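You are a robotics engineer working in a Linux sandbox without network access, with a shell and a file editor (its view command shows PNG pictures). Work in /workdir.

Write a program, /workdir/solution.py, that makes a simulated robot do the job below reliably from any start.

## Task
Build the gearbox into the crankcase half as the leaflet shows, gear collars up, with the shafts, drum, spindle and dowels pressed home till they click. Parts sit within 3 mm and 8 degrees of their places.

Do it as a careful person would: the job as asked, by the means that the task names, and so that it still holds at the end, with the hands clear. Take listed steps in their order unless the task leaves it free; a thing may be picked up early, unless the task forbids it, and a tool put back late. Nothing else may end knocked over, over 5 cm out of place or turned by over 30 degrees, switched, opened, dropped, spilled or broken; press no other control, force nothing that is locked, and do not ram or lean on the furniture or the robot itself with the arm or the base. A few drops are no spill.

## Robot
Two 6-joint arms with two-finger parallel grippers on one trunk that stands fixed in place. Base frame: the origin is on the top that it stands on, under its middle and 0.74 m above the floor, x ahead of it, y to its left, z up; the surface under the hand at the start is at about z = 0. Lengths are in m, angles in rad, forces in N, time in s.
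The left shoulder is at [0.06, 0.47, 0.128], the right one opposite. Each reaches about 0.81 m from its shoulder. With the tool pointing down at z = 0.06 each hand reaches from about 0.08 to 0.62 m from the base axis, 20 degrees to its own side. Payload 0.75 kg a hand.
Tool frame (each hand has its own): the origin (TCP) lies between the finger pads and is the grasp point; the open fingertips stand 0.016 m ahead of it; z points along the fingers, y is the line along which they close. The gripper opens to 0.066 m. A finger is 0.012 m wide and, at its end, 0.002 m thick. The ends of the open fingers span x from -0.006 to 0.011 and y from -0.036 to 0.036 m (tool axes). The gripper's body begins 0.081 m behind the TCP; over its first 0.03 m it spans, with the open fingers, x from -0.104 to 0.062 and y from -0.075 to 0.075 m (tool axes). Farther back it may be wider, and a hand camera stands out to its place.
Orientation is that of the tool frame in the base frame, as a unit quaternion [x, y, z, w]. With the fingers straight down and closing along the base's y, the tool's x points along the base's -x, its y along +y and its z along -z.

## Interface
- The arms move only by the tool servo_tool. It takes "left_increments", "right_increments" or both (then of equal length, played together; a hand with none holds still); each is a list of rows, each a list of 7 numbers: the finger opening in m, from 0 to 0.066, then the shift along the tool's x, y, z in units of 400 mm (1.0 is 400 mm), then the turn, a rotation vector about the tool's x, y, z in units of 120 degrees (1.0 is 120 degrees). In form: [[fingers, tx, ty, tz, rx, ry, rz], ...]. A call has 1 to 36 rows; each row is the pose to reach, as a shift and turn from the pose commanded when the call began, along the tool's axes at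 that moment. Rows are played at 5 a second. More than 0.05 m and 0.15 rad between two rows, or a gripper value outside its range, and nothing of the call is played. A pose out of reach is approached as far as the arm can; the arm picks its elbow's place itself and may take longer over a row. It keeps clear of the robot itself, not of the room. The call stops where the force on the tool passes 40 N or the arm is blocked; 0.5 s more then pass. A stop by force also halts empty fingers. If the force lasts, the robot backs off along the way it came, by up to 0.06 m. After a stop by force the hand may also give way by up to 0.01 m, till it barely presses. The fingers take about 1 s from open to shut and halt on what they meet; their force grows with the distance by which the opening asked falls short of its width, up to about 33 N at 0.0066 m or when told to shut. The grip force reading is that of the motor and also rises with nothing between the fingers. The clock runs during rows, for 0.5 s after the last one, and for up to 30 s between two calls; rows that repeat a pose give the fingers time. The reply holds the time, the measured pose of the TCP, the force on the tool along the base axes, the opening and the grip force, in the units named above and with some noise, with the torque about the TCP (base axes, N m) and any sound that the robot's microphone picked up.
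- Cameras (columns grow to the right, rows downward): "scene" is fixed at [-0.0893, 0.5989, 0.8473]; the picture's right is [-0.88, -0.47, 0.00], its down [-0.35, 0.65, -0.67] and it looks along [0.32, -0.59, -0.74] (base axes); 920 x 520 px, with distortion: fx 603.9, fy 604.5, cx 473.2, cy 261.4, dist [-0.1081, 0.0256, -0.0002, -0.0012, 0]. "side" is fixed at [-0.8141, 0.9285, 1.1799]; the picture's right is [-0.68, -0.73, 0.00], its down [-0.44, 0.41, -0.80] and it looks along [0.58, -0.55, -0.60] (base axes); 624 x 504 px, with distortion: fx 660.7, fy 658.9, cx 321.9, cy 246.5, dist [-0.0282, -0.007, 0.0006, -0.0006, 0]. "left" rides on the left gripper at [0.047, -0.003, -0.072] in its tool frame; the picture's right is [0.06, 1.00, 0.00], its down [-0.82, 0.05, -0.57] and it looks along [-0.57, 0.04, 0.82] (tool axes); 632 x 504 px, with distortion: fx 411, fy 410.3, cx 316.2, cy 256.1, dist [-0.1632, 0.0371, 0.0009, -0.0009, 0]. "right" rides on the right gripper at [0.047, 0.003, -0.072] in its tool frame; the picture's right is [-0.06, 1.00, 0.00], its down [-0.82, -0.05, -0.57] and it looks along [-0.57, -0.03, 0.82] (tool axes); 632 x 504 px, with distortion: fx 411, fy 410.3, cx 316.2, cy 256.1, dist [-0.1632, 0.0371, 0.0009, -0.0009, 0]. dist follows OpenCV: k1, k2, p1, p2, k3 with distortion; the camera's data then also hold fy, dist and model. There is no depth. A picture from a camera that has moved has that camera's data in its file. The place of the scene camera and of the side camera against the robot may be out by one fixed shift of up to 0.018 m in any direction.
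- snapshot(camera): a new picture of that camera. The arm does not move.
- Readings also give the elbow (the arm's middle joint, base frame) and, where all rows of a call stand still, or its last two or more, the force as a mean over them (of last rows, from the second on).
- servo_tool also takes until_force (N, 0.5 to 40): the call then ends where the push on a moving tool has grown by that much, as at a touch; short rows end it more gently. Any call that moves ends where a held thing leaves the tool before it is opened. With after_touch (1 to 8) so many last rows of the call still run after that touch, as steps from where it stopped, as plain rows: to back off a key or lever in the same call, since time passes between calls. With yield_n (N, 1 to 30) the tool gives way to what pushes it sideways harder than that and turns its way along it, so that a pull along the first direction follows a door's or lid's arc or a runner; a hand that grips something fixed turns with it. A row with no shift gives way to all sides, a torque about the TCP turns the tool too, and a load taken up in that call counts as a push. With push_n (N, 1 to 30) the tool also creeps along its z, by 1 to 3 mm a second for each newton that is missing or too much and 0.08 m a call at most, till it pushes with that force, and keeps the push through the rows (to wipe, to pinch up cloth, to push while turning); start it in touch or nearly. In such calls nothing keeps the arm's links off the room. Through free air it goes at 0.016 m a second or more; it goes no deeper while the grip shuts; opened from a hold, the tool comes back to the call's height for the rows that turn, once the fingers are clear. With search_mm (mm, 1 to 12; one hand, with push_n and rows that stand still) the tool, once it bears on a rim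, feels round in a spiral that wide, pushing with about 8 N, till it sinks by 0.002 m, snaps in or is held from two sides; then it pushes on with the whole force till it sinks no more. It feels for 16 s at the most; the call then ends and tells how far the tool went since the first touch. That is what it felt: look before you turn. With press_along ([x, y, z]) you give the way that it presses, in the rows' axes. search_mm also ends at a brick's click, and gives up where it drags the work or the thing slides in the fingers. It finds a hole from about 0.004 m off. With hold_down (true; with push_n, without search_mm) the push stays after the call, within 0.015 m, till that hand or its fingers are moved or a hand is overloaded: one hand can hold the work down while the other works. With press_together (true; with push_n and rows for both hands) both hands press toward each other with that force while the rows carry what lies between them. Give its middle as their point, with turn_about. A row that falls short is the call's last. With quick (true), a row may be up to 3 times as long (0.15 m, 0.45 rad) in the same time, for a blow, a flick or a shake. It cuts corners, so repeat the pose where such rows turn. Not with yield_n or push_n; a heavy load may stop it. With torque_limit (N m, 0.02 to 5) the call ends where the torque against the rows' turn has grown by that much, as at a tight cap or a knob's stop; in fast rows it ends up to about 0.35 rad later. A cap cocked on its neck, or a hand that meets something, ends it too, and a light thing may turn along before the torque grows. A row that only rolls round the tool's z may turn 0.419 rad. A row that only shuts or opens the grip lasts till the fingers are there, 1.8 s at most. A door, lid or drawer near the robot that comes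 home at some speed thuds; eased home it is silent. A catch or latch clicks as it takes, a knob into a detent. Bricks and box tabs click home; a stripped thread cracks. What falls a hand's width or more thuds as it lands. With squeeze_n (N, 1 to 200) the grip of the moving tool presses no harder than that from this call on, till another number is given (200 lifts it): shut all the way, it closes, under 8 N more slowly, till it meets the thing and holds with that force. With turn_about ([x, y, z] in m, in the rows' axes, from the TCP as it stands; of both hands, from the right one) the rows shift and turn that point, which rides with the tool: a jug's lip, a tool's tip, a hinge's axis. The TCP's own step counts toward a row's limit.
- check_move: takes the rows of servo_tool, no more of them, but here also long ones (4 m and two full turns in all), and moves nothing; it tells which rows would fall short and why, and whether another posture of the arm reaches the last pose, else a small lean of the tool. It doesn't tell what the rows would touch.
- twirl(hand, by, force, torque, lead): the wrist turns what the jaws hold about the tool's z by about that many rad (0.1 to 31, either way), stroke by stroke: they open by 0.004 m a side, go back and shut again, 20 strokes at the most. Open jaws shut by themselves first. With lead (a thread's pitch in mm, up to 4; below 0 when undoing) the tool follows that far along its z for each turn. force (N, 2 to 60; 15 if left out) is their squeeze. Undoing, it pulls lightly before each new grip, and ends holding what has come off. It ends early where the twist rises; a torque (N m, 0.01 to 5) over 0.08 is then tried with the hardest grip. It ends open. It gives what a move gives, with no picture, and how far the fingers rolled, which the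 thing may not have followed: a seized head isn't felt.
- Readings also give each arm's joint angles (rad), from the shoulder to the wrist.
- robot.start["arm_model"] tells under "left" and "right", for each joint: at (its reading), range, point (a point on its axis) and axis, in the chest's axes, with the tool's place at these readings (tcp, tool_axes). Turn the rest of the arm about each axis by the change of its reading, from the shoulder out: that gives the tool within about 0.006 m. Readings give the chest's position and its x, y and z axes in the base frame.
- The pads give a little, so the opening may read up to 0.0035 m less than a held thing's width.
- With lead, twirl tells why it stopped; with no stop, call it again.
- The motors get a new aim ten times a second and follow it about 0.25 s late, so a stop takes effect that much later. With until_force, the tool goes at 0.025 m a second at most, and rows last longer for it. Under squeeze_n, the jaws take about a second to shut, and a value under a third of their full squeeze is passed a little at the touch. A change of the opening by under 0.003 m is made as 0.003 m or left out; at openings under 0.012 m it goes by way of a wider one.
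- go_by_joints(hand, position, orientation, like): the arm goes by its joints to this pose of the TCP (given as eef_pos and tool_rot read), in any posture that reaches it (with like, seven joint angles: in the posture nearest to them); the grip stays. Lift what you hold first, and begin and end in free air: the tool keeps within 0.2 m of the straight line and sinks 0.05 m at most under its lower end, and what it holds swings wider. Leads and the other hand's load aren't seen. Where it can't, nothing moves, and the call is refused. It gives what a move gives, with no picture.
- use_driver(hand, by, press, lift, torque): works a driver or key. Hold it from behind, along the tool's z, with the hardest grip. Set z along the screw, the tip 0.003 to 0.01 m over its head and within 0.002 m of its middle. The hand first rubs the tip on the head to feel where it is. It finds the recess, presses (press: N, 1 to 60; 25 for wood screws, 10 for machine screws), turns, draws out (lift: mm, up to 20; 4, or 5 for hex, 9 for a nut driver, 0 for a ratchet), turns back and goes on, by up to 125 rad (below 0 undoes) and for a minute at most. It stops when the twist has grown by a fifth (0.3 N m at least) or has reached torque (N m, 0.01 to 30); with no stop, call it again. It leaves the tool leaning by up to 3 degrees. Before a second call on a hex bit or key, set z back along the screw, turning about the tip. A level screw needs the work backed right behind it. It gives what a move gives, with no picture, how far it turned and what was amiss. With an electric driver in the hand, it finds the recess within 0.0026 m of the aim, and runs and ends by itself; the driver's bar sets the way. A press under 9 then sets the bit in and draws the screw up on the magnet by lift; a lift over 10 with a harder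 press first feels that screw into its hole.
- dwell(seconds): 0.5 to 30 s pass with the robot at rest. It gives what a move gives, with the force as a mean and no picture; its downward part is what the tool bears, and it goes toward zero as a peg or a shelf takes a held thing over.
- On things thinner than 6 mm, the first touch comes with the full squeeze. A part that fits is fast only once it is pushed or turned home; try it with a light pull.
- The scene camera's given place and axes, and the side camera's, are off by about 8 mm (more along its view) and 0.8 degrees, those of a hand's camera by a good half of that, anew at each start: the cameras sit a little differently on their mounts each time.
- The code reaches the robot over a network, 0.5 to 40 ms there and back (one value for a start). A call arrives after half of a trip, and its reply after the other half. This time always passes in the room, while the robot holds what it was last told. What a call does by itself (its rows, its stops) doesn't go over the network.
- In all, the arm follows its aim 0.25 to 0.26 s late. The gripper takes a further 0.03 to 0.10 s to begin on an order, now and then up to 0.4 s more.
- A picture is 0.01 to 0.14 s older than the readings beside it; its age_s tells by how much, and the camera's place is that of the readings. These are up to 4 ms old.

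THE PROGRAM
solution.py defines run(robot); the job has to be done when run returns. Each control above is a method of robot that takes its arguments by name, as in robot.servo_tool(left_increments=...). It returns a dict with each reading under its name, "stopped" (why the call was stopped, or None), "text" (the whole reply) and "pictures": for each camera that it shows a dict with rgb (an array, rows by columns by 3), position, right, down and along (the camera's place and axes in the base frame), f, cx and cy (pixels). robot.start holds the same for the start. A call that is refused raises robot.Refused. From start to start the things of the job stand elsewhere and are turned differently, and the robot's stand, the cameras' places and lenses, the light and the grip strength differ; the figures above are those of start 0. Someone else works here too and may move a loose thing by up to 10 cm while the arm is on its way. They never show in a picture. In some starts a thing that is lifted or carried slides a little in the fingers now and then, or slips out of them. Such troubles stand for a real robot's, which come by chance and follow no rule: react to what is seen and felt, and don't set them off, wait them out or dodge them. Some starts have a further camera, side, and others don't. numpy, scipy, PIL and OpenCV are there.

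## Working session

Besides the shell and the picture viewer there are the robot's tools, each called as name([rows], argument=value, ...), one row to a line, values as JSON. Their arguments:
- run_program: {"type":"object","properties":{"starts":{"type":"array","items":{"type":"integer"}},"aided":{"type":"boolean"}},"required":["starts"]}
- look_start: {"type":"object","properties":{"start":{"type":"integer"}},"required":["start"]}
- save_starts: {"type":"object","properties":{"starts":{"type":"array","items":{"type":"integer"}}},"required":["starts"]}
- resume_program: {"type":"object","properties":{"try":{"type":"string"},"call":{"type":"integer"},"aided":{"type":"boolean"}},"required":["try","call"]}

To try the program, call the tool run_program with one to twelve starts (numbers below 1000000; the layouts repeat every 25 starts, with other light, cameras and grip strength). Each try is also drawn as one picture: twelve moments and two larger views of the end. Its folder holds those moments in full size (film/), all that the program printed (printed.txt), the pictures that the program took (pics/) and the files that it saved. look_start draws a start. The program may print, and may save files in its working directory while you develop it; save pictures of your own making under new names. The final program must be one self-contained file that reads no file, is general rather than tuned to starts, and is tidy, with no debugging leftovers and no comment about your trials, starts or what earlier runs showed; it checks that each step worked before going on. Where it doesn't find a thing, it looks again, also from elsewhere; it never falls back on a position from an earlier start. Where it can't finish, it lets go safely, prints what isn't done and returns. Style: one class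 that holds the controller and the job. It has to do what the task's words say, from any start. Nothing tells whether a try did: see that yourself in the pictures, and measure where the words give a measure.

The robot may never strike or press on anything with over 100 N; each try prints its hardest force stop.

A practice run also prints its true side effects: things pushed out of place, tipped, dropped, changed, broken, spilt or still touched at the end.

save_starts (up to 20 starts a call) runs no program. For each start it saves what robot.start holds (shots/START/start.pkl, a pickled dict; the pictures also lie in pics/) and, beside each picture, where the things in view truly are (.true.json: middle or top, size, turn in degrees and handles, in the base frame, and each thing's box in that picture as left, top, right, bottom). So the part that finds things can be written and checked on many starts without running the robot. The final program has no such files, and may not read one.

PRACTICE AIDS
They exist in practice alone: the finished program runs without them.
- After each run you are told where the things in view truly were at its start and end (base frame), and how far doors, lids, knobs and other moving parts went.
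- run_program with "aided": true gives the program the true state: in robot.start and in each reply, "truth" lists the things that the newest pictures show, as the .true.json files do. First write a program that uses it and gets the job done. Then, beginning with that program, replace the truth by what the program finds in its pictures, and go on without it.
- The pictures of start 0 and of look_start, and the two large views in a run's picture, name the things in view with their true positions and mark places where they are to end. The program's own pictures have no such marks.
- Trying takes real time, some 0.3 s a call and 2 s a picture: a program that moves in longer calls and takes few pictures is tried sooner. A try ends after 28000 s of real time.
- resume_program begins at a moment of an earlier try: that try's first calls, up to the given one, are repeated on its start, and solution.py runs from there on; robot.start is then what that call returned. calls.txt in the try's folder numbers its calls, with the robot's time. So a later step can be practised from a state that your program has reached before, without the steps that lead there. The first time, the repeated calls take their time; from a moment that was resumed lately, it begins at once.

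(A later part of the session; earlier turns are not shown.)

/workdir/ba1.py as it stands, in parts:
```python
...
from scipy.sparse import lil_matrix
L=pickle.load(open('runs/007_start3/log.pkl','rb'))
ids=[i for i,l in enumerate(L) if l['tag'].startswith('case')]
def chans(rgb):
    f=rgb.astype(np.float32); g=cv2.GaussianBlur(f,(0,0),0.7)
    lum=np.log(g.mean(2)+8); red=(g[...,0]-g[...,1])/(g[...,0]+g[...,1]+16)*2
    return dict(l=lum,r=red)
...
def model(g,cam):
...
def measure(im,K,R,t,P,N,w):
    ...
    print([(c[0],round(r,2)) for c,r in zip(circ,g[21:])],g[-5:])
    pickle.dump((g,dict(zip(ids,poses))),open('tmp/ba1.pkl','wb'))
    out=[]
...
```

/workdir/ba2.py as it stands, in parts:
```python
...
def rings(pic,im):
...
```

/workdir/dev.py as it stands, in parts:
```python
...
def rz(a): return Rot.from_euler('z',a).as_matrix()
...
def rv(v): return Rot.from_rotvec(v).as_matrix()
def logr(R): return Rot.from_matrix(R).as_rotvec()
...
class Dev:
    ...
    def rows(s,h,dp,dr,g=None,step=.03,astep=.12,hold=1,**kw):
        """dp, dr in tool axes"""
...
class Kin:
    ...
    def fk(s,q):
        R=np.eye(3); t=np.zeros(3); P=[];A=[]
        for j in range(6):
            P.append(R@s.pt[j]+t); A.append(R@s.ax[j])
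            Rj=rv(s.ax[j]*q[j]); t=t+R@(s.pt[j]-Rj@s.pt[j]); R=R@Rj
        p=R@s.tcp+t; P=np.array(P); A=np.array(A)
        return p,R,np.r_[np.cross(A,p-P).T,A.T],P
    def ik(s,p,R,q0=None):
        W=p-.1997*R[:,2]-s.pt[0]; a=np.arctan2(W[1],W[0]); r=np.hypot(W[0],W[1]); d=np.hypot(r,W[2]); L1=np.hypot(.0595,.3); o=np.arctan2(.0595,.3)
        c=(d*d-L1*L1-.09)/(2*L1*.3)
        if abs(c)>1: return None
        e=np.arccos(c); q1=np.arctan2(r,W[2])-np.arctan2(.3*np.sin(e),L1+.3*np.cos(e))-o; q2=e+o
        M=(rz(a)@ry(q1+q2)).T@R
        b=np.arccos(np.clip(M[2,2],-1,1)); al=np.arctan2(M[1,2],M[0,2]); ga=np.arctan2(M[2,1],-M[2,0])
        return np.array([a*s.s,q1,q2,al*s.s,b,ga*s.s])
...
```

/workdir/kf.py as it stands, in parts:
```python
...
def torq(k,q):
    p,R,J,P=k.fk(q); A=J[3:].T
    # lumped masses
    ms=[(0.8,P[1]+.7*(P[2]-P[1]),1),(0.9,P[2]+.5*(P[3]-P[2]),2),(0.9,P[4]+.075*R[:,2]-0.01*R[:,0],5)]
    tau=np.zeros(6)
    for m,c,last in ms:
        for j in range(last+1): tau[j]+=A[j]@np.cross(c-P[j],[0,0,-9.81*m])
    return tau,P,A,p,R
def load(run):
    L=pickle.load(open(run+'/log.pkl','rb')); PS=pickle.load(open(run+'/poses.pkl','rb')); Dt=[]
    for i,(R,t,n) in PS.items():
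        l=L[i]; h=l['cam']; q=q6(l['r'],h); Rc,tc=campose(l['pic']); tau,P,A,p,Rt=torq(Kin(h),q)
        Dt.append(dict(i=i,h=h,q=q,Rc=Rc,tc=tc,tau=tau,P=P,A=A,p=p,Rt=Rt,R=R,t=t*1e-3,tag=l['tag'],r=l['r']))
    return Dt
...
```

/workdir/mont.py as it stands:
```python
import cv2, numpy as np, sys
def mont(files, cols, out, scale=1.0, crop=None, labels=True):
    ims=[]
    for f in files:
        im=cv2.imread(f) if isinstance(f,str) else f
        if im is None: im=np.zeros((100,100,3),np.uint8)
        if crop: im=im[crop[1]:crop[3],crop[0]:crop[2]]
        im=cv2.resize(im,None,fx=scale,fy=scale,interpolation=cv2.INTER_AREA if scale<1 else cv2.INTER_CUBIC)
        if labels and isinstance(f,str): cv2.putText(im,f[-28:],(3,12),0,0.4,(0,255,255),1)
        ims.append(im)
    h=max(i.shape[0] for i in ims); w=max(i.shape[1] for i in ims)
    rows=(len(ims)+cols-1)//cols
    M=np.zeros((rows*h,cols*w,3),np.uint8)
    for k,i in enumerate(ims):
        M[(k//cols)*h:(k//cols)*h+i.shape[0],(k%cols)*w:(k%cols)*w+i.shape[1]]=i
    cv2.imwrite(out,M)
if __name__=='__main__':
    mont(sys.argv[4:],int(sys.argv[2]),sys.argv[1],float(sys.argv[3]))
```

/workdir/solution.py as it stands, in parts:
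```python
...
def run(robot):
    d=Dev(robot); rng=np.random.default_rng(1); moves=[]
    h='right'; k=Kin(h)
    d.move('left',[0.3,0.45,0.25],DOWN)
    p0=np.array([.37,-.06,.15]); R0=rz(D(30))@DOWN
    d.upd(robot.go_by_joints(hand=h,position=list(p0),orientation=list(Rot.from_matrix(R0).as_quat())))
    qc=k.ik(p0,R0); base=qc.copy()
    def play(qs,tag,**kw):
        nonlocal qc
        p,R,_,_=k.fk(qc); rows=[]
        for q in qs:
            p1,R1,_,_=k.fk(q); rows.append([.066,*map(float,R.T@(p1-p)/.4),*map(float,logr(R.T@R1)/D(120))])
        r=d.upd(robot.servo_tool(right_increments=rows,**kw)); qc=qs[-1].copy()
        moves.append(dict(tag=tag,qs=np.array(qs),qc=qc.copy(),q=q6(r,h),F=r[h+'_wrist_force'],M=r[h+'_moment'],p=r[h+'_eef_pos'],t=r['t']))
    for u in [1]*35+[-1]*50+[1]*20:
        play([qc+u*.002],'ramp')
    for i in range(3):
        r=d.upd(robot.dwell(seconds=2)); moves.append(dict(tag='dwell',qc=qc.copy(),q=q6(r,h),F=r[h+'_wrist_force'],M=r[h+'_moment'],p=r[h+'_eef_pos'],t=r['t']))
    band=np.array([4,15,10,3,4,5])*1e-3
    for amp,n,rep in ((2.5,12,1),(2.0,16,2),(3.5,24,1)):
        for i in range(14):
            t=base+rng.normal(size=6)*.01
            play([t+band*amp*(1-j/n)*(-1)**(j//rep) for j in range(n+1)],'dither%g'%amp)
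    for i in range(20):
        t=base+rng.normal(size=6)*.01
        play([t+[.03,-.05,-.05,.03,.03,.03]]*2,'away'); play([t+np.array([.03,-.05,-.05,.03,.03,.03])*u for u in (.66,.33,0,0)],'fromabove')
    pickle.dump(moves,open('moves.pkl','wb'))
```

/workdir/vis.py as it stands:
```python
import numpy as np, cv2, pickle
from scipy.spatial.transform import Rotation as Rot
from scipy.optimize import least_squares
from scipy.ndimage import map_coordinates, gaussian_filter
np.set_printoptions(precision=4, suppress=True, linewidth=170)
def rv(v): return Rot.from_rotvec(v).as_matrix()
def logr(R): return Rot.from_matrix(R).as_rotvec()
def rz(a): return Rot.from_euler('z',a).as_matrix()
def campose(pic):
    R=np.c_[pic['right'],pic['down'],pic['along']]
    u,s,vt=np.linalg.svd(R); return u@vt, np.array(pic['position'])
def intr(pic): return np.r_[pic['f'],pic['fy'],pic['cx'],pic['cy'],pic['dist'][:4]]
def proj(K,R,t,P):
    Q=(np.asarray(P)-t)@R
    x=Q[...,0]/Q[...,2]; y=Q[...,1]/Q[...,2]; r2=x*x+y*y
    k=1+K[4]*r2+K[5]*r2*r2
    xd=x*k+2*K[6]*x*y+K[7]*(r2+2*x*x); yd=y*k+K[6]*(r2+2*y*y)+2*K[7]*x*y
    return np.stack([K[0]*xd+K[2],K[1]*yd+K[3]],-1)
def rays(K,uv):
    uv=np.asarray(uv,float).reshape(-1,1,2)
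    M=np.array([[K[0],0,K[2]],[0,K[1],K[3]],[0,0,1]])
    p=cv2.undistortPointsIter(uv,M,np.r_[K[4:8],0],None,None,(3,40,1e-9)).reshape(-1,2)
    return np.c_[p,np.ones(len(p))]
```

run_program(starts=[5])

```text
start 5: the program crashed; ended at 89 s after 111 calls; force stops 0; side effects: none; picture: runs/009_start5/film.png
truly, at the start (base frame, m): largest countershaft gear middle [0.437, -0.386, 0.008], turned 146.0 degrees; large countershaft gear middle [0.06, -0.117, 0.008], turned 46.0 degrees; small countershaft gear middle [0.215, -0.243, 0.008], turned 92.0 degrees; smallest countershaft gear middle [0.282, -0.221, 0.007], turned 0.0 degrees; small mainshaft gear middle [0.334, 0.314, 0.008], turned 92.0 degrees; medium mainshaft gear middle [0.312, 0.259, 0.008], turned 22.0 degrees; large mainshaft gear middle [0.102, 0.056, 0.007], turned -81.0 degrees; kick pinion middle [0.172, 0.171, 0.005], turned -123.0 degrees; shift fork middle [0.281, 0.186, 0.008], turned -29.0 degrees; shift fork middle [0.213, -0.054, 0.008], turned -44.0 degrees; thrust washer middle [0.58, -0.238, 0.025], turned -86.0 degrees; thrust washer middle [0.584, -0.294, 0.025], turned -86.0 degrees; oil strainer middle [0.539, -0.305, 0.033], turned -86.0 degrees; mainshaft middle [0.494, 0.335, 0.051], turned -81.0 degrees; countershaft middle [0.501, 0.286, 0.051], turned -81.0 degrees; shift drum middle [0.428, 0.192, 0.015], turned 123.0 degrees
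truly, at the end (base frame, m): largest countershaft gear middle [0.437, -0.386, 0.008], turned 146.0 degrees; large countershaft gear middle [0.06, -0.117, 0.008], turned 46.0 degrees; small countershaft gear middle [0.215, -0.243, 0.008], turned 92.0 degrees; smallest countershaft gear middle [0.282, -0.221, 0.007], turned 0.0 degrees; small mainshaft gear middle [0.334, 0.314, 0.008], turned 92.0 degrees; medium mainshaft gear middle [0.312, 0.259, 0.008], turned 22.0 degrees; large mainshaft gear middle [0.102, 0.056, 0.007], turned -81.0 degrees; kick pinion middle [0.172, 0.171, 0.005], turned -123.0 degrees; shift fork middle [0.281, 0.186, 0.008], turned -29.0 degrees; shift fork middle [0.213, -0.054, 0.008], turned -44.0 degrees; thrust washer middle [0.58, -0.238, 0.025], turned -86.0 degrees; thrust washer middle [0.584, -0.294, 0.025], turned -86.0 degrees; oil strainer middle [0.539, -0.305, 0.033], turned -86.0 degrees; mainshaft middle [0.494, 0.335, 0.051], turned -81.0 degrees; countershaft middle [0.501, 0.286, 0.051], turned -81.0 degrees; shift drum middle [0.428, 0.192, 0.015], turned 123.0 degrees
Traceback (most recent call last):
  File "solution.py", line 25, in run
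    play([t+band*amp*(1-j/n)*(-1)**(j//rep) for j in range(n+1)],'dither%g'%amp)
    ~~~~^^^^^^^^^^^^^^^^^^^^^^^^^^^^^^^^^^^^^^^^^^^^^^^^^^^^^^^^^^^^^^^^^^^^^^^^
  File "solution.py", line 15, in play
    r=d.upd(robot.servo_tool(right_increments=rows,**kw)); qc=qs[-1].copy()
            ~~~~~~~~~~~~~~~~^^^^^^^^^^^^^^^^^^^^^^^^^^^^
Refused: row 2 steps farther than a row can; nothing moved
```

```bash
cd /workdir; cat > plot.py <<'EOF'
import cv2, numpy as np
def plot(series,w=620,h=330,title=''):
    im=np.full((h,w,3),255,np.uint8); X=np.concatenate([s[0] for s in series]); Y=np.concatenate([s[1] for s in series])
    x0,x1,y0,y1=X.min(),X.max()+1e-9,Y.min(),Y.max()+1e-9
    cols=[(200,0,0),(0,0,220),(0,150,0),(0,150,200),(160,0,160),(0,0,0)]
    f=lambda x,y:(int(45+(x-x0)/(x1-x0)*(w-55)),int(h-20-(y-y0)/(y1-y0)*(h-40)))
    for v in np.linspace(y0,y1,6): cv2.line(im,f(x0,v),f(x1,v),(220,220,220)); cv2.putText(im,'%.3g'%v,(0,f(x0,v)[1]),0,.38,(0,0,0))
    for v in np.linspace(x0,x1,6): cv2.putText(im,'%.4g'%v,(f(v,y0)[0]-20,h-4),0,.38,(0,0,0))
    for s,c in zip(series,cols):
        P=[f(x,y) for x,y in zip(s[0],s[1])]
        for p in P: cv2.circle(im,p,2,c,-1)
        if len(s)<3: cv2.polylines(im,[np.array(P)],False,c,1)
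    cv2.putText(im,title,(50,14),0,.5,(0,0,0)); return im
EOF
python3 - <<'EOF'
import pickle,glob,numpy as np
from plot import plot
from mont import mont
np.set_printoptions(precision=1,suppress=True,linewidth=150)
M=pickle.load(open(sorted(glob.glob('runs/*'))[-1]+'/moves.pkl','rb'))
R=[m for m in M if m['tag'] in('ramp','dwell')]
qc=np.array([m['qc'] for m in R])*1e3; q=np.array([m['q'] for m in R])*1e3
mont([plot([(qc[:,j]-qc[0,j],q[:,j]-qc[0,j])],title='j%d'%j) for j in range(6)],3,'tmp/m1.png')
for t in ('dither2.5','dither2','dither3.5','away','fromabove'):
    e=np.array([m['qc']-m['q'] for m in M if m['tag']==t])*1e3; print(t,e.mean(0),e.std(0))
print(q[-4:])
EOF
```

```text
Traceback (most recent call last):
  File "<stdin>", line 5, in <module>
FileNotFoundError: [Errno 2] No such file or directory: 'runs/009_start5/moves.pkl'
```

View /workdir/tmp/m1.png

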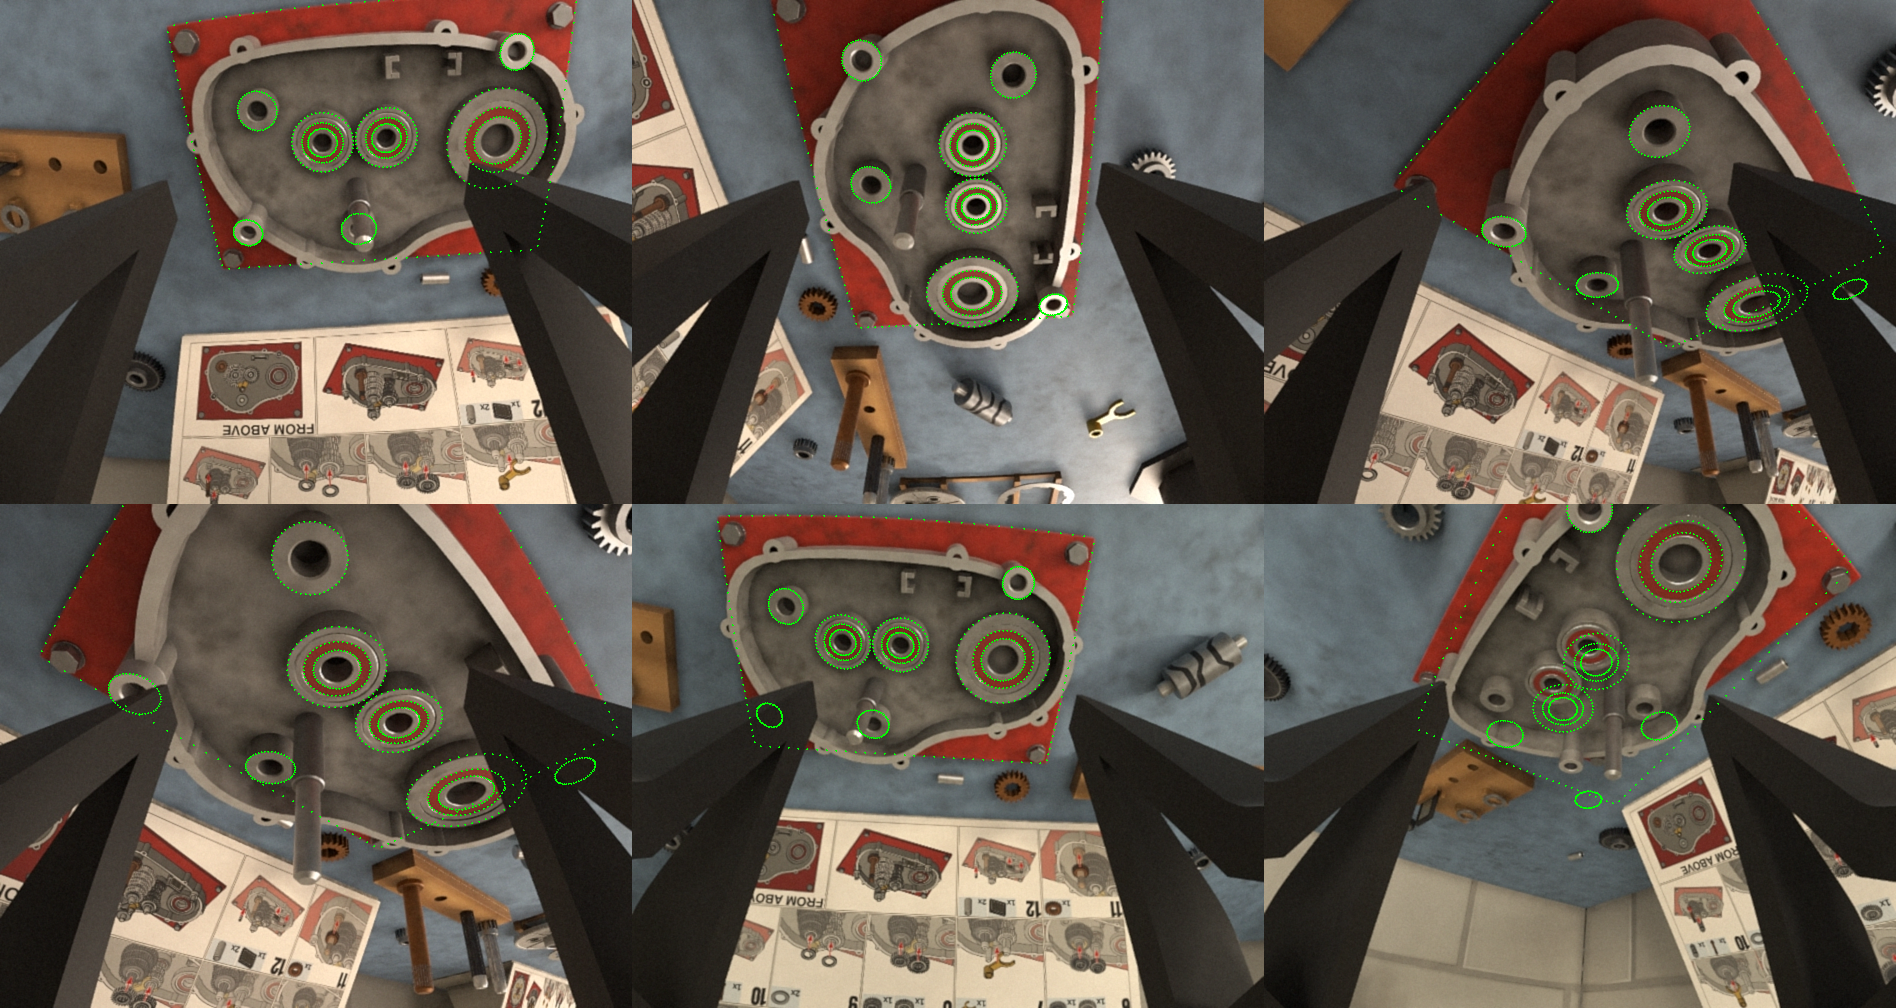

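```bash
cd /workdir; sed -i 's/band=np.array(\[4,15,10,3,4,5\])/band=np.array([4,15,-11,3,4,5])/; s/((2.5,12,1),(2.0,16,2),(3.5,24,1))/((2.5,12,1),(2.0,16,2),(1.7,24,1))/; s/\[.03,-.05,-.05,.03,.03,.03\]/[.02,-.04,-.04,.02,.03,.02]/g; s/play(\[t+\[.02,-.04,-.04,.02,.03,.02\]\]\*2/play([t+np.array([.02,-.04,-.04,.02,.03,.02])*u for u in (.5,1,1)]/' solution.py
cat > an1.py <<'EOF'
import pickle,glob,numpy as np
from plot import plot
from mont import mont
np.set_printoptions(precision=1,suppress=True,linewidth=150)
M=pickle.load(open(sorted(glob.glob('runs/*'))[-1]+'/moves.pkl','rb'))
R=[m for m in M if m['tag'] in('ramp','dwell')]
qc=np.array([m['qc'] for m in R])*1e3; q=np.array([m['q'] for m in R])*1e3
mont([plot([(qc[:,j]-qc[0,j],q[:,j]-qc[0,j])],title='j%d'%j) for j in range(6)],3,'tmp/m1.png',0.8)
for t in sorted(set(m['tag'] for m in M)):
    e=np.array([m['qc']-m['q'] for m in M if m['tag']==t])*1e3; print(t,e.mean(0),e.std(0))
print(q[-4:])
EOF
```

```text
(no output)
```

run_program(starts=[5])

```text
start 5: the program ran to its end; ended at 313 s after 192 calls; force stops 0; side effects: none; picture: runs/010_start5/film.png
truly, at the start (base frame, m): largest countershaft gear middle [0.437, -0.386, 0.008], turned 146.0 degrees; large countershaft gear middle [0.06, -0.117, 0.008], turned 46.0 degrees; small countershaft gear middle [0.215, -0.243, 0.008], turned 92.0 degrees; smallest countershaft gear middle [0.282, -0.221, 0.007], turned 0.0 degrees; small mainshaft gear middle [0.334, 0.314, 0.008], turned 92.0 degrees; medium mainshaft gear middle [0.312, 0.259, 0.008], turned 22.0 degrees; large mainshaft gear middle [0.102, 0.056, 0.007], turned -81.0 degrees; kick pinion middle [0.172, 0.171, 0.005], turned -123.0 degrees; shift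 fork middle [0.281, 0.186, 0.008], turned -29.0 degrees; shift fork middle [0.213, -0.054, 0.008], turned -44.0 degrees; thrust washer middle [0.58, -0.238, 0.025], turned -86.0 degrees; thrust washer middle [0.584, -0.294, 0.025], turned -86.0 degrees; oil strainer middle [0.539, -0.305, 0.033], turned -86.0 degrees; mainshaft middle [0.494, 0.335, 0.051], turned -81.0 degrees; countershaft middle [0.501, 0.286, 0.051], turned -81.0 degrees; shift drum middle [0.428, 0.192, 0.015], turned 123.0 degrees
truly, at the end (base frame, m): largest countershaft gear middle [0.437, -0.386, 0.008], turned 146.0 degrees; large countershaft gear middle [0.06, -0.117, 0.008], turned 46.0 degrees; small countershaft gear middle [0.215, -0.243, 0.008], turned 92.0 degrees; smallest countershaft gear middle [0.282, -0.221, 0.007], turned 0.0 degrees; small mainshaft gear middle [0.334, 0.314, 0.008], turned 92.0 degrees; medium mainshaft gear middle [0.312, 0.259, 0.008], turned 22.0 degrees; large mainshaft gear middle [0.102, 0.056, 0.007], turned -81.0 degrees; kick pinion middle [0.172, 0.171, 0.005], turned -123.0 degrees; shift fork middle [0.281, 0.186, 0.008], turned -29.0 degrees; shift fork middle [0.213, -0.054, 0.008], turned -44.0 degrees; thrust washer middle [0.58, -0.238, 0.025], turned -86.0 degrees; thrust washer middle [0.584, -0.294, 0.025], turned -86.0 degrees; oil strainer middle [0.539, -0.305, 0.033], turned -86.0 degrees; mainshaft middle [0.494, 0.335, 0.051], turned -81.0 degrees; countershaft middle [0.501, 0.286, 0.051], turned -81.0 degrees; shift drum middle [0.428, 0.192, 0.015], turned 123.0 degrees
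```

```bash
cd /workdir; python3 an1.py
```

```text
away [  4.3 -34.1 -16.2   3.3  -0.9   5. ] [2.2 2.8 3.9 1.8 3.2 2.8]
dither1.7 [ -0.5 -21.5 -12.    0.2   2.6   0.7] [3.  2.6 2.1 1.  2.4 1.3]
dither2 [ -0.  -20.8 -11.6   0.6   0.5   1.1] [0.9 2.  1.7 1.5 3.3 1.4]
dither2.5 [ -0.7 -21.7 -12.2   0.2   2.1   0.5] [2.5 2.  1.6 1.4 2.8 1.7]
dwell [  4.4 -11.4  -7.6   1.7  -1.1   4.1] [0.  0.9 0.  0.9 0.  0.9]
fromabove [-5.3 -8.6 -4.4 -1.7 -2.3 -3.1] [1.4 2.4 3.9 1.7 3.1 2.6]
ramp [  0.6 -21.6  -8.7   0.5  -0.8   1.2] [ 6.2 12.   4.3  2.8  4.   3.8]
[[ 927.  597. 1000.    7. 1587.  403.]
 [ 929.  600.  998.    7. 1593.  405.]
 [ 929.  600.  998.    9. 1593.  405.]
 [ 929.  602.  998.    9. 1593.  407.]]
```

View /workdir/tmp/m1.png

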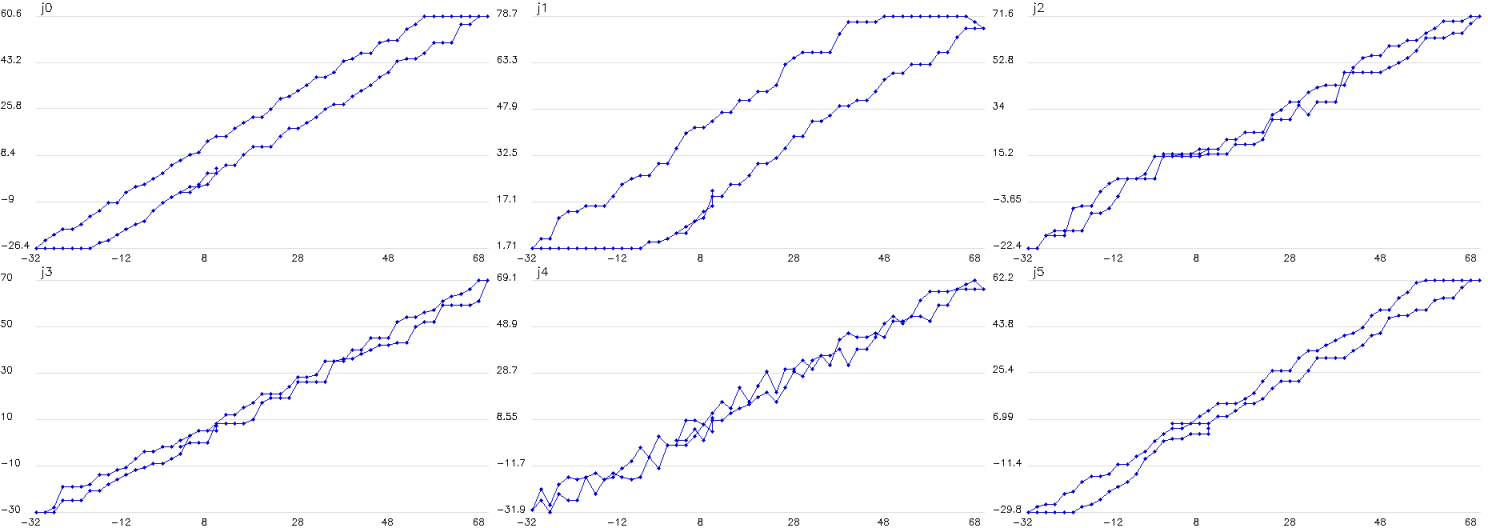

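```bash
cd /workdir; cat > an1.py <<'EOF'
import pickle,glob,numpy as np
from plot import plot
from mont import mont
from dev import *
np.set_printoptions(precision=1,suppress=True,linewidth=150)
M=pickle.load(open(sorted(glob.glob('runs/*'))[-1]+'/moves.pkl','rb')); k=Kin('right')
for m in M:
    p,R,J,_=k.fk(m['qc']); Y=rz(-m['qc'][0]); m['e']=Y@(np.array(m['p'])-p)*1e3; m['Fr']=Y@m['F']; m['Mr']=Y@m['M']
    m['ef']=(np.array(m['p'])-k.fk(m['q'])[0])*1e3
R=[m for m in M if m['tag'] in('ramp','dwell')]; n=np.arange(len(R))
e=np.array([m['qc']-m['q'] for m in R])*1e3
mont([plot([(n,np.array([m[key][j] for m in R])) for j in range(3)],title=key) for key in ('e','Fr','Mr','ef')]+[plot([(n,e[:,j]) for j in js],title=str(js)) for js in ((1,2,4),(0,3,5))],3,'tmp/m1.png',1)
for t in sorted(set(m['tag'] for m in M)):
    e=np.array([m['e'] for m in M if m['tag']==t]); print(t,e.mean(0),e.std(0))
EOF
python3 an1.py
```

```text
away [ -1.4  -3.  -22.4] [0.6 1.  1.1]
dither1.7 [ -1.3   0.2 -14.5] [0.5 1.4 1.3]
dither2 [ -1.7  -0.2 -14. ] [0.6 0.5 0.7]
dither2.5 [ -1.6   0.1 -14.8] [0.7 1.2 0.9]
dwell [-1.7 -3.2 -8.1] [0.1 0.2 0.1]
fromabove [-1.1  3.  -5.8] [0.4 0.5 0.8]
ramp [ -1.9  -0.4 -13.4] [1.2 3.5 6.7]
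```

View /workdir/tmp/m1.png

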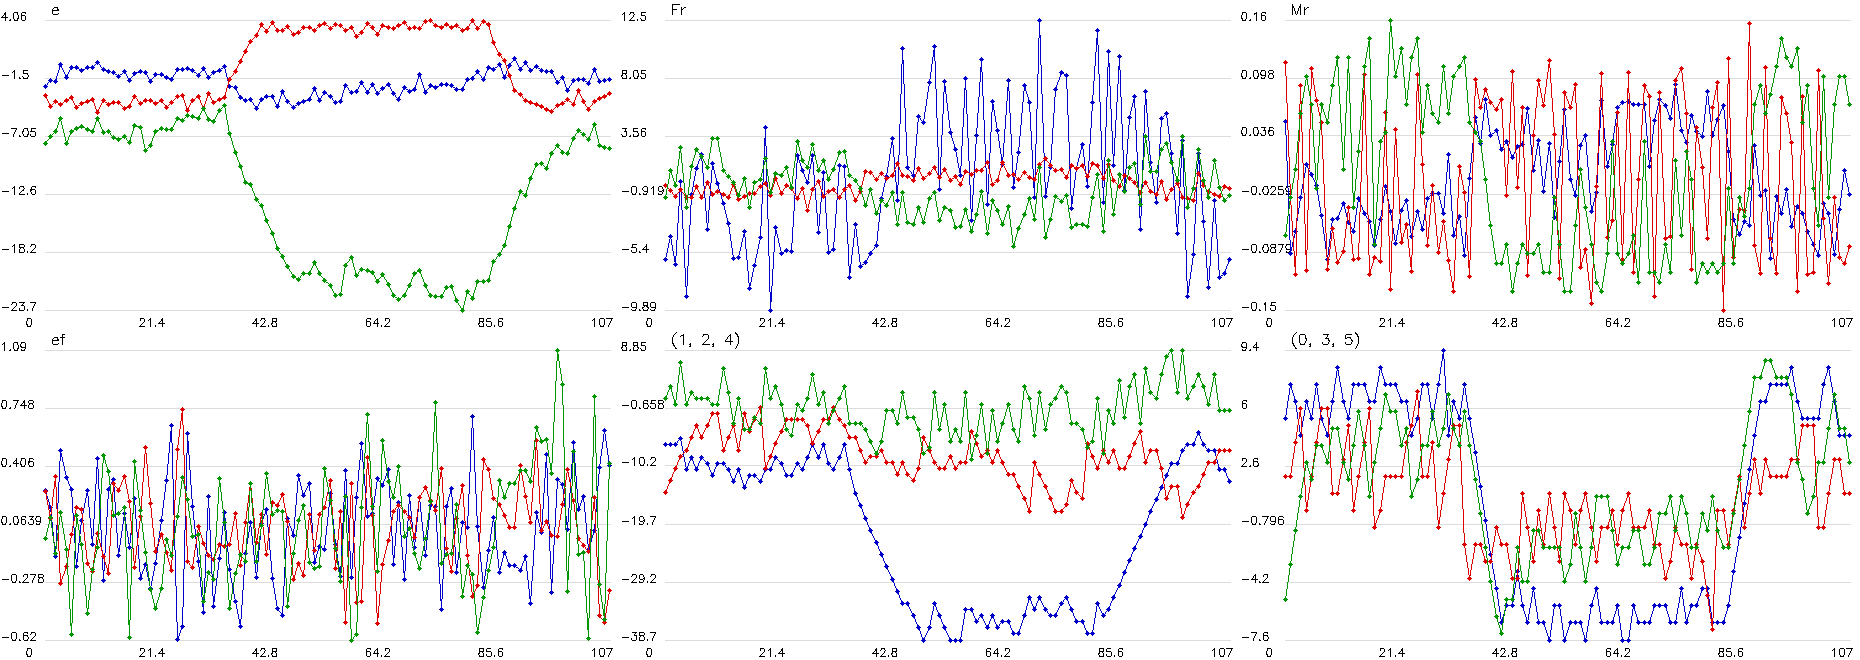

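```bash
cd /workdir; cat > fr2.py <<'EOF'
from dev import *
from kf import torq
np.set_printoptions(precision=2,suppress=True,linewidth=150)
for run in ('runs/008_start3','runs/008_start5'):
  M=pickle.load(open(run+'/moves.pkl','rb'))
  for h in ('right','left'):
    k=Kin(h); rows=[]; last=None
    for m in M:
        if m['h']!=h or m['tag']!='big': continue
        r=m['r']; p=np.array(r[h+'_eef_pos']); R=Rot.from_quat(r[h+'_tool_rot']).as_matrix(); q=k.ik(p,R); qc=k.ik(*m['cmd'])
        if last is not None:
            u=.85; qb=k.ik(last[0]+(m['cmd'][0]-last[0])*u,last[1]@rv(logr(last[1].T@m['cmd'][1])*u))
            rows.append((qc-q,qc-qb,torq(k,q)[0]))
        last=m['cmd']
    e,dq,tau=[np.array(a) for a in zip(*rows)]
    out=[]
    for j in range(6):
        ok=abs(dq[:,j])>.012; A=np.c_[np.sign(dq[ok,j]),tau[ok,j],dq[ok,j]]
        c,*_=np.linalg.lstsq(A,e[ok,j]*1e3,rcond=None); out.append('j%d %s %.1f'%(j,c,(e[ok,j]*1e3-A@c).std()))
    print(run,h,' | '.join(out))
EOF
python3 fr2.py
sed -i 's/cen=dict(.*/cen=dict(cs=[0,-40,39.5],ms=[0,0,39.5],big=[6,72,37.7],sp=[-23.65,-77.9,39.7],dr=[63,-20,39.7],dA=[-49.9,72.2,54.5],dB=[52,-94.1,54.7])/' ba1.py
cat > ba3.py <<'EOF'
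from vis import *
import ba1
from ba1 import chans, model, measure, circ, keys
g,_=pickle.load(open('tmp/ba1.pkl','rb')); k=40/41.2; g=g*k; g[-1]=8
V=[]
for run in ('runs/007_start3','runs/008_start3','runs/008_start5'):
    L=pickle.load(open(run+'/log.pkl','rb')); PS=pickle.load(open(run+'/poses.pkl','rb'))
    for i,(R,t,n) in PS.items():
        if L[i]['tag']!='casesmall': V.append([L[i]['pic'],R,t*k,run[-1]+L[i]['cam']])
    del L
ng=len(g); groups=sorted(set(v[3] for v in V)); dk=np.zeros((4,8)); sc=np.array([1,1,1,1,.01,.01,.001,.001])
for it in range(4):
    H=np.zeros((ng+32,ng+32)); b=np.zeros(ng+32); keep=[]; allr=[]
    for v in V:
        pic,R,t,gr=v; gi=groups.index(gr); K=intr(pic)+dk[gi]*sc; e,n,ok=measure(chans(pic['rgb']),K,R,t,*model(g,t),2)
        def f(x): return ((proj(K+x[ng:ng+8]*sc,rv(x[-3:]/300)@R,t+x[-6:-3],model(g+x[:ng],t)[0][ok])-e[ok])*n[ok]).sum(1)
        x=np.zeros(ng+14); r=f(x); J=np.array([(f(1e-3*d)-r)/1e-3 for d in np.eye(len(x))]).T; W=1/(1+(r/.4)**2)
        A=J.T@(J*W[:,None]); a=J.T@(r*W); Ci=np.linalg.inv(A[-6:,-6:]); cols=np.r_[np.arange(ng),ng+8*gi+np.arange(8)]
        H[np.ix_(cols,cols)]+=A[:-6,:-6]-A[:-6,-6:]@Ci@A[-6:,:-6]; b[cols]+=a[:-6]-A[:-6,-6:]@Ci@a[-6:]; keep.append((cols,Ci,A[-6:,:-6],a[-6:])); allr.append(r)
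    pw=np.r_[np.full(ng,.01),np.full(32,1e5 if it<3 else .01)]; pw[[0,1,3,4,ng-1]]=1e6
    dx=-np.linalg.solve(H+np.diag(pw),b)
    if it==3: print(dx[ng:].reshape(4,8).round(2)); break
    g=g+dx[:ng]
    for v,(cols,Ci,B,a) in zip(V,keep): c=-Ci@(a+B@dx[cols]); v[1]=rv(c[3:]/300)@v[1]; v[2]=v[2]+c[:3]
    print(np.median(abs(np.concatenate(allr))))
for kk,c in zip(keys,g[:21].reshape(-1,3)): print(kk,c.round(2))
print([(c[0],float(round(r,2))) for c,r in zip(circ,g[21:])],g[-5:])
pickle.dump((g,[(v[0],v[1],v[2]) for v in V[:90]]),open('tmp/ba3.pkl','wb'))
EOF
time python3 ba3.py
```

```text
runs/008_start3 right j0 [  4.42   0.   -27.19] 2.2 | j1 [ 7.73 -2.34 90.28] 2.8 | j2 [ 4.8  -2.81 48.18] 5.1 | j3 [ 2.13 -7.91 17.74] 2.8 | j4 [ 0.26 -1.5  33.39] 4.1 | j5 [ 3.87 10.13 10.44] 3.2
0.20219766159165636
0.1914133814268103
0.19074234281126715
[[-1.   -0.85 -0.84 -0.94  0.13  0.1   0.84  0.13]
 [-0.22 -0.04 -0.95 -0.41  0.06  0.03  0.44 -0.13]
 [-1.07 -1.01 -0.62 -0.76  0.29 -0.13  0.8   0.22]
 [-0.55 -0.47 -0.87 -0.31  0.11  0.04  0.86 -0.2 ]]
cs [  0.   -40.    40.05]
ms [-0.    0.   40.04]
big [ 6.   72.07 38.37]
sp [-23.67 -77.92  40.13]
dr [ 63.06 -19.99  40.2 ]
dA [-49.91  72.08  55.12]
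dB [ 52.05 -94.07  55.13]
[('cs', 12.86), ('cs', 9.18), ('ms', 12.85), ('ms', 9.19), ('big', 21.38), ('big', 15.5), ('cs', 19.22), ('ms', 19.22), ('big', 33.28), ('sp', 12.09), ('dr', 12.17), ('dA', 9.78), ('dB', 9.8)] [ -79.8111  109.9251 -134.8988  129.9467    7.9999]Traceback (most recent call last):
  File "/workdir/fr2.py", line 13, in <module>
    rows.append((qc-q,qc-qb,torq(k,q)[0]))
                 ~~^~
TypeError: unsupported operand type(s) for -: 'NoneType' and 'float'

real	0m11.615s
user	0m22.251s
sys	0m0.379s
```

```bash
cd /workdir; cat > tmp/st.py <<'EOF'
import sys; sys.path.insert(0,'/workdir')
from vis import *
from ba1 import chans
from ba2 import rings
for s in range(30):
    d=pickle.load(open(f'shots/{s}/start.pkl','rb')); out=[]
    for h in ('left','right'):
        pic=d['pictures'][h]; R,t=campose(pic); Rt=Rot.from_quat(d[h+'_tool_rot']).as_matrix()
        rs=sorted([r for r in rings(pic,chans(pic['rgb'])) if r[1]<.017],key=lambda r:r[0][1])
        o='%s %s '%((Rt.T@(t-d[h+'_eef_pos'])*1e3).round(1),np.rad2deg(logr(Rt.T@R)).round(1)) if s<4 else ''
        if len(rs)==2: dd=rs[1][0]-rs[0][0]; o+='%s %.0f'%((rs[1][0]*1e3).round(),np.rad2deg(np.arctan2(dd[1],dd[0]))-90)
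        out.append(o)
    print(s,' | '.join(out),d['pictures']['left']['cx'],d['pictures']['right']['dist'][0],end=' ;; ' if s>3 else '\n')
EOF
python3 tmp/st.py
```

```text
0 [ 48.5  -3.5 -71.2] [-28.2 -26.4  83.7] [329. -50.] -2 | [ 47.5   1.8 -71.7] [-27.  -28.5  90.2] [326. -32.] 1 316.2 -0.1632
1 [ 46.6  -3.3 -71.1] [-27.9 -26.4  83.6] [387.  10.] -2 | [ 46.7   2.7 -72. ] [-26.9 -28.3  90.1] [378. -16.] -1 316.2 -0.1632
2 [ 46.9  -3.2 -71.5] [-28.1 -26.4  83.6] [371. -13.] 2 | [ 47.1   3.3 -71.7] [-27.  -28.5  90.2] [373.   2.] -0 316.2 -0.1632
3 [ 47.2  -3.9 -71.3] [-28.  -26.5  83.5] [379.   2.] -2 | [ 46.6   2.5 -71.8] [-26.8 -28.5  90.1] [369.   8.] 1 316.2 -0.1632
4  |  316.2 -0.1632 ;; 5 [378.   5.] 4 | [372. -11.] 5 316.2 -0.1632 ;; 6 [338.   2.] -1 | [329.  -9.] 2 316.2 -0.1632 ;; 7 [387.  15.] 2 |  316.2 -0.1632 ;; 8  | [369. -15.] -0 316.2 -0.1632 ;; 9 [321.  14.] -0 | [327.  -5.] -1 316.2 -0.1632 ;; 10  | [369. -16.] 3 316.2 -0.1632 ;; 11  | [325. -39.] -1 316.2 -0.1632 ;; 12  | [ 328. -117.] -3 316.2 -0.1632 ;; 13  | [ 374. -106.] 3 316.2 -0.1632 ;; 14 [323. -59.] -2 | [329. -58.] -1 316.2 -0.1632 ;; 15 [379. -16.] 2 | [361.  -0.] -4 316.2 -0.1632 ;; 16 [339.  15.] -4 | [369.  11.] -2 316.2 -0.1632 ;; 17  | [317. -10.] -1 316.2 -0.1632 ;; 18  | [378. -24.] 1 316.2 -0.1632 ;; 19 [367.  -1.] -1 |  316.2 -0.1632 ;; 20 [326. -46.] -0 | [324. -52.] 1 316.2 -0.1632 ;; 21 [382.  14.] -0 |  316.2 -0.1632 ;; 22 [335.  20.] -2 | [345. -21.] -0 316.2 -0.1632 ;; 23 [388.   7.] -3 |  316.2 -0.1632 ;; 24 [338.   3.] 1 | [302.   8.] 1 316.2 -0.1632 ;; 25  | [319. -30.] 1 316.2 -0.1632 ;; 26 [379.   8.] -3 | [379. -20.] -2 316.2 -0.1632 ;; 27 [369.  -6.] 2 | [377.   3.] -0 316.2 -0.1632 ;; 28 [378.  -1.] -2 | [377.   1.] 1 316.2 -0.1632 ;; 29 [376. -57.] -1 | [354. -33.]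 2 316.2 -0.1632 ;; 
```

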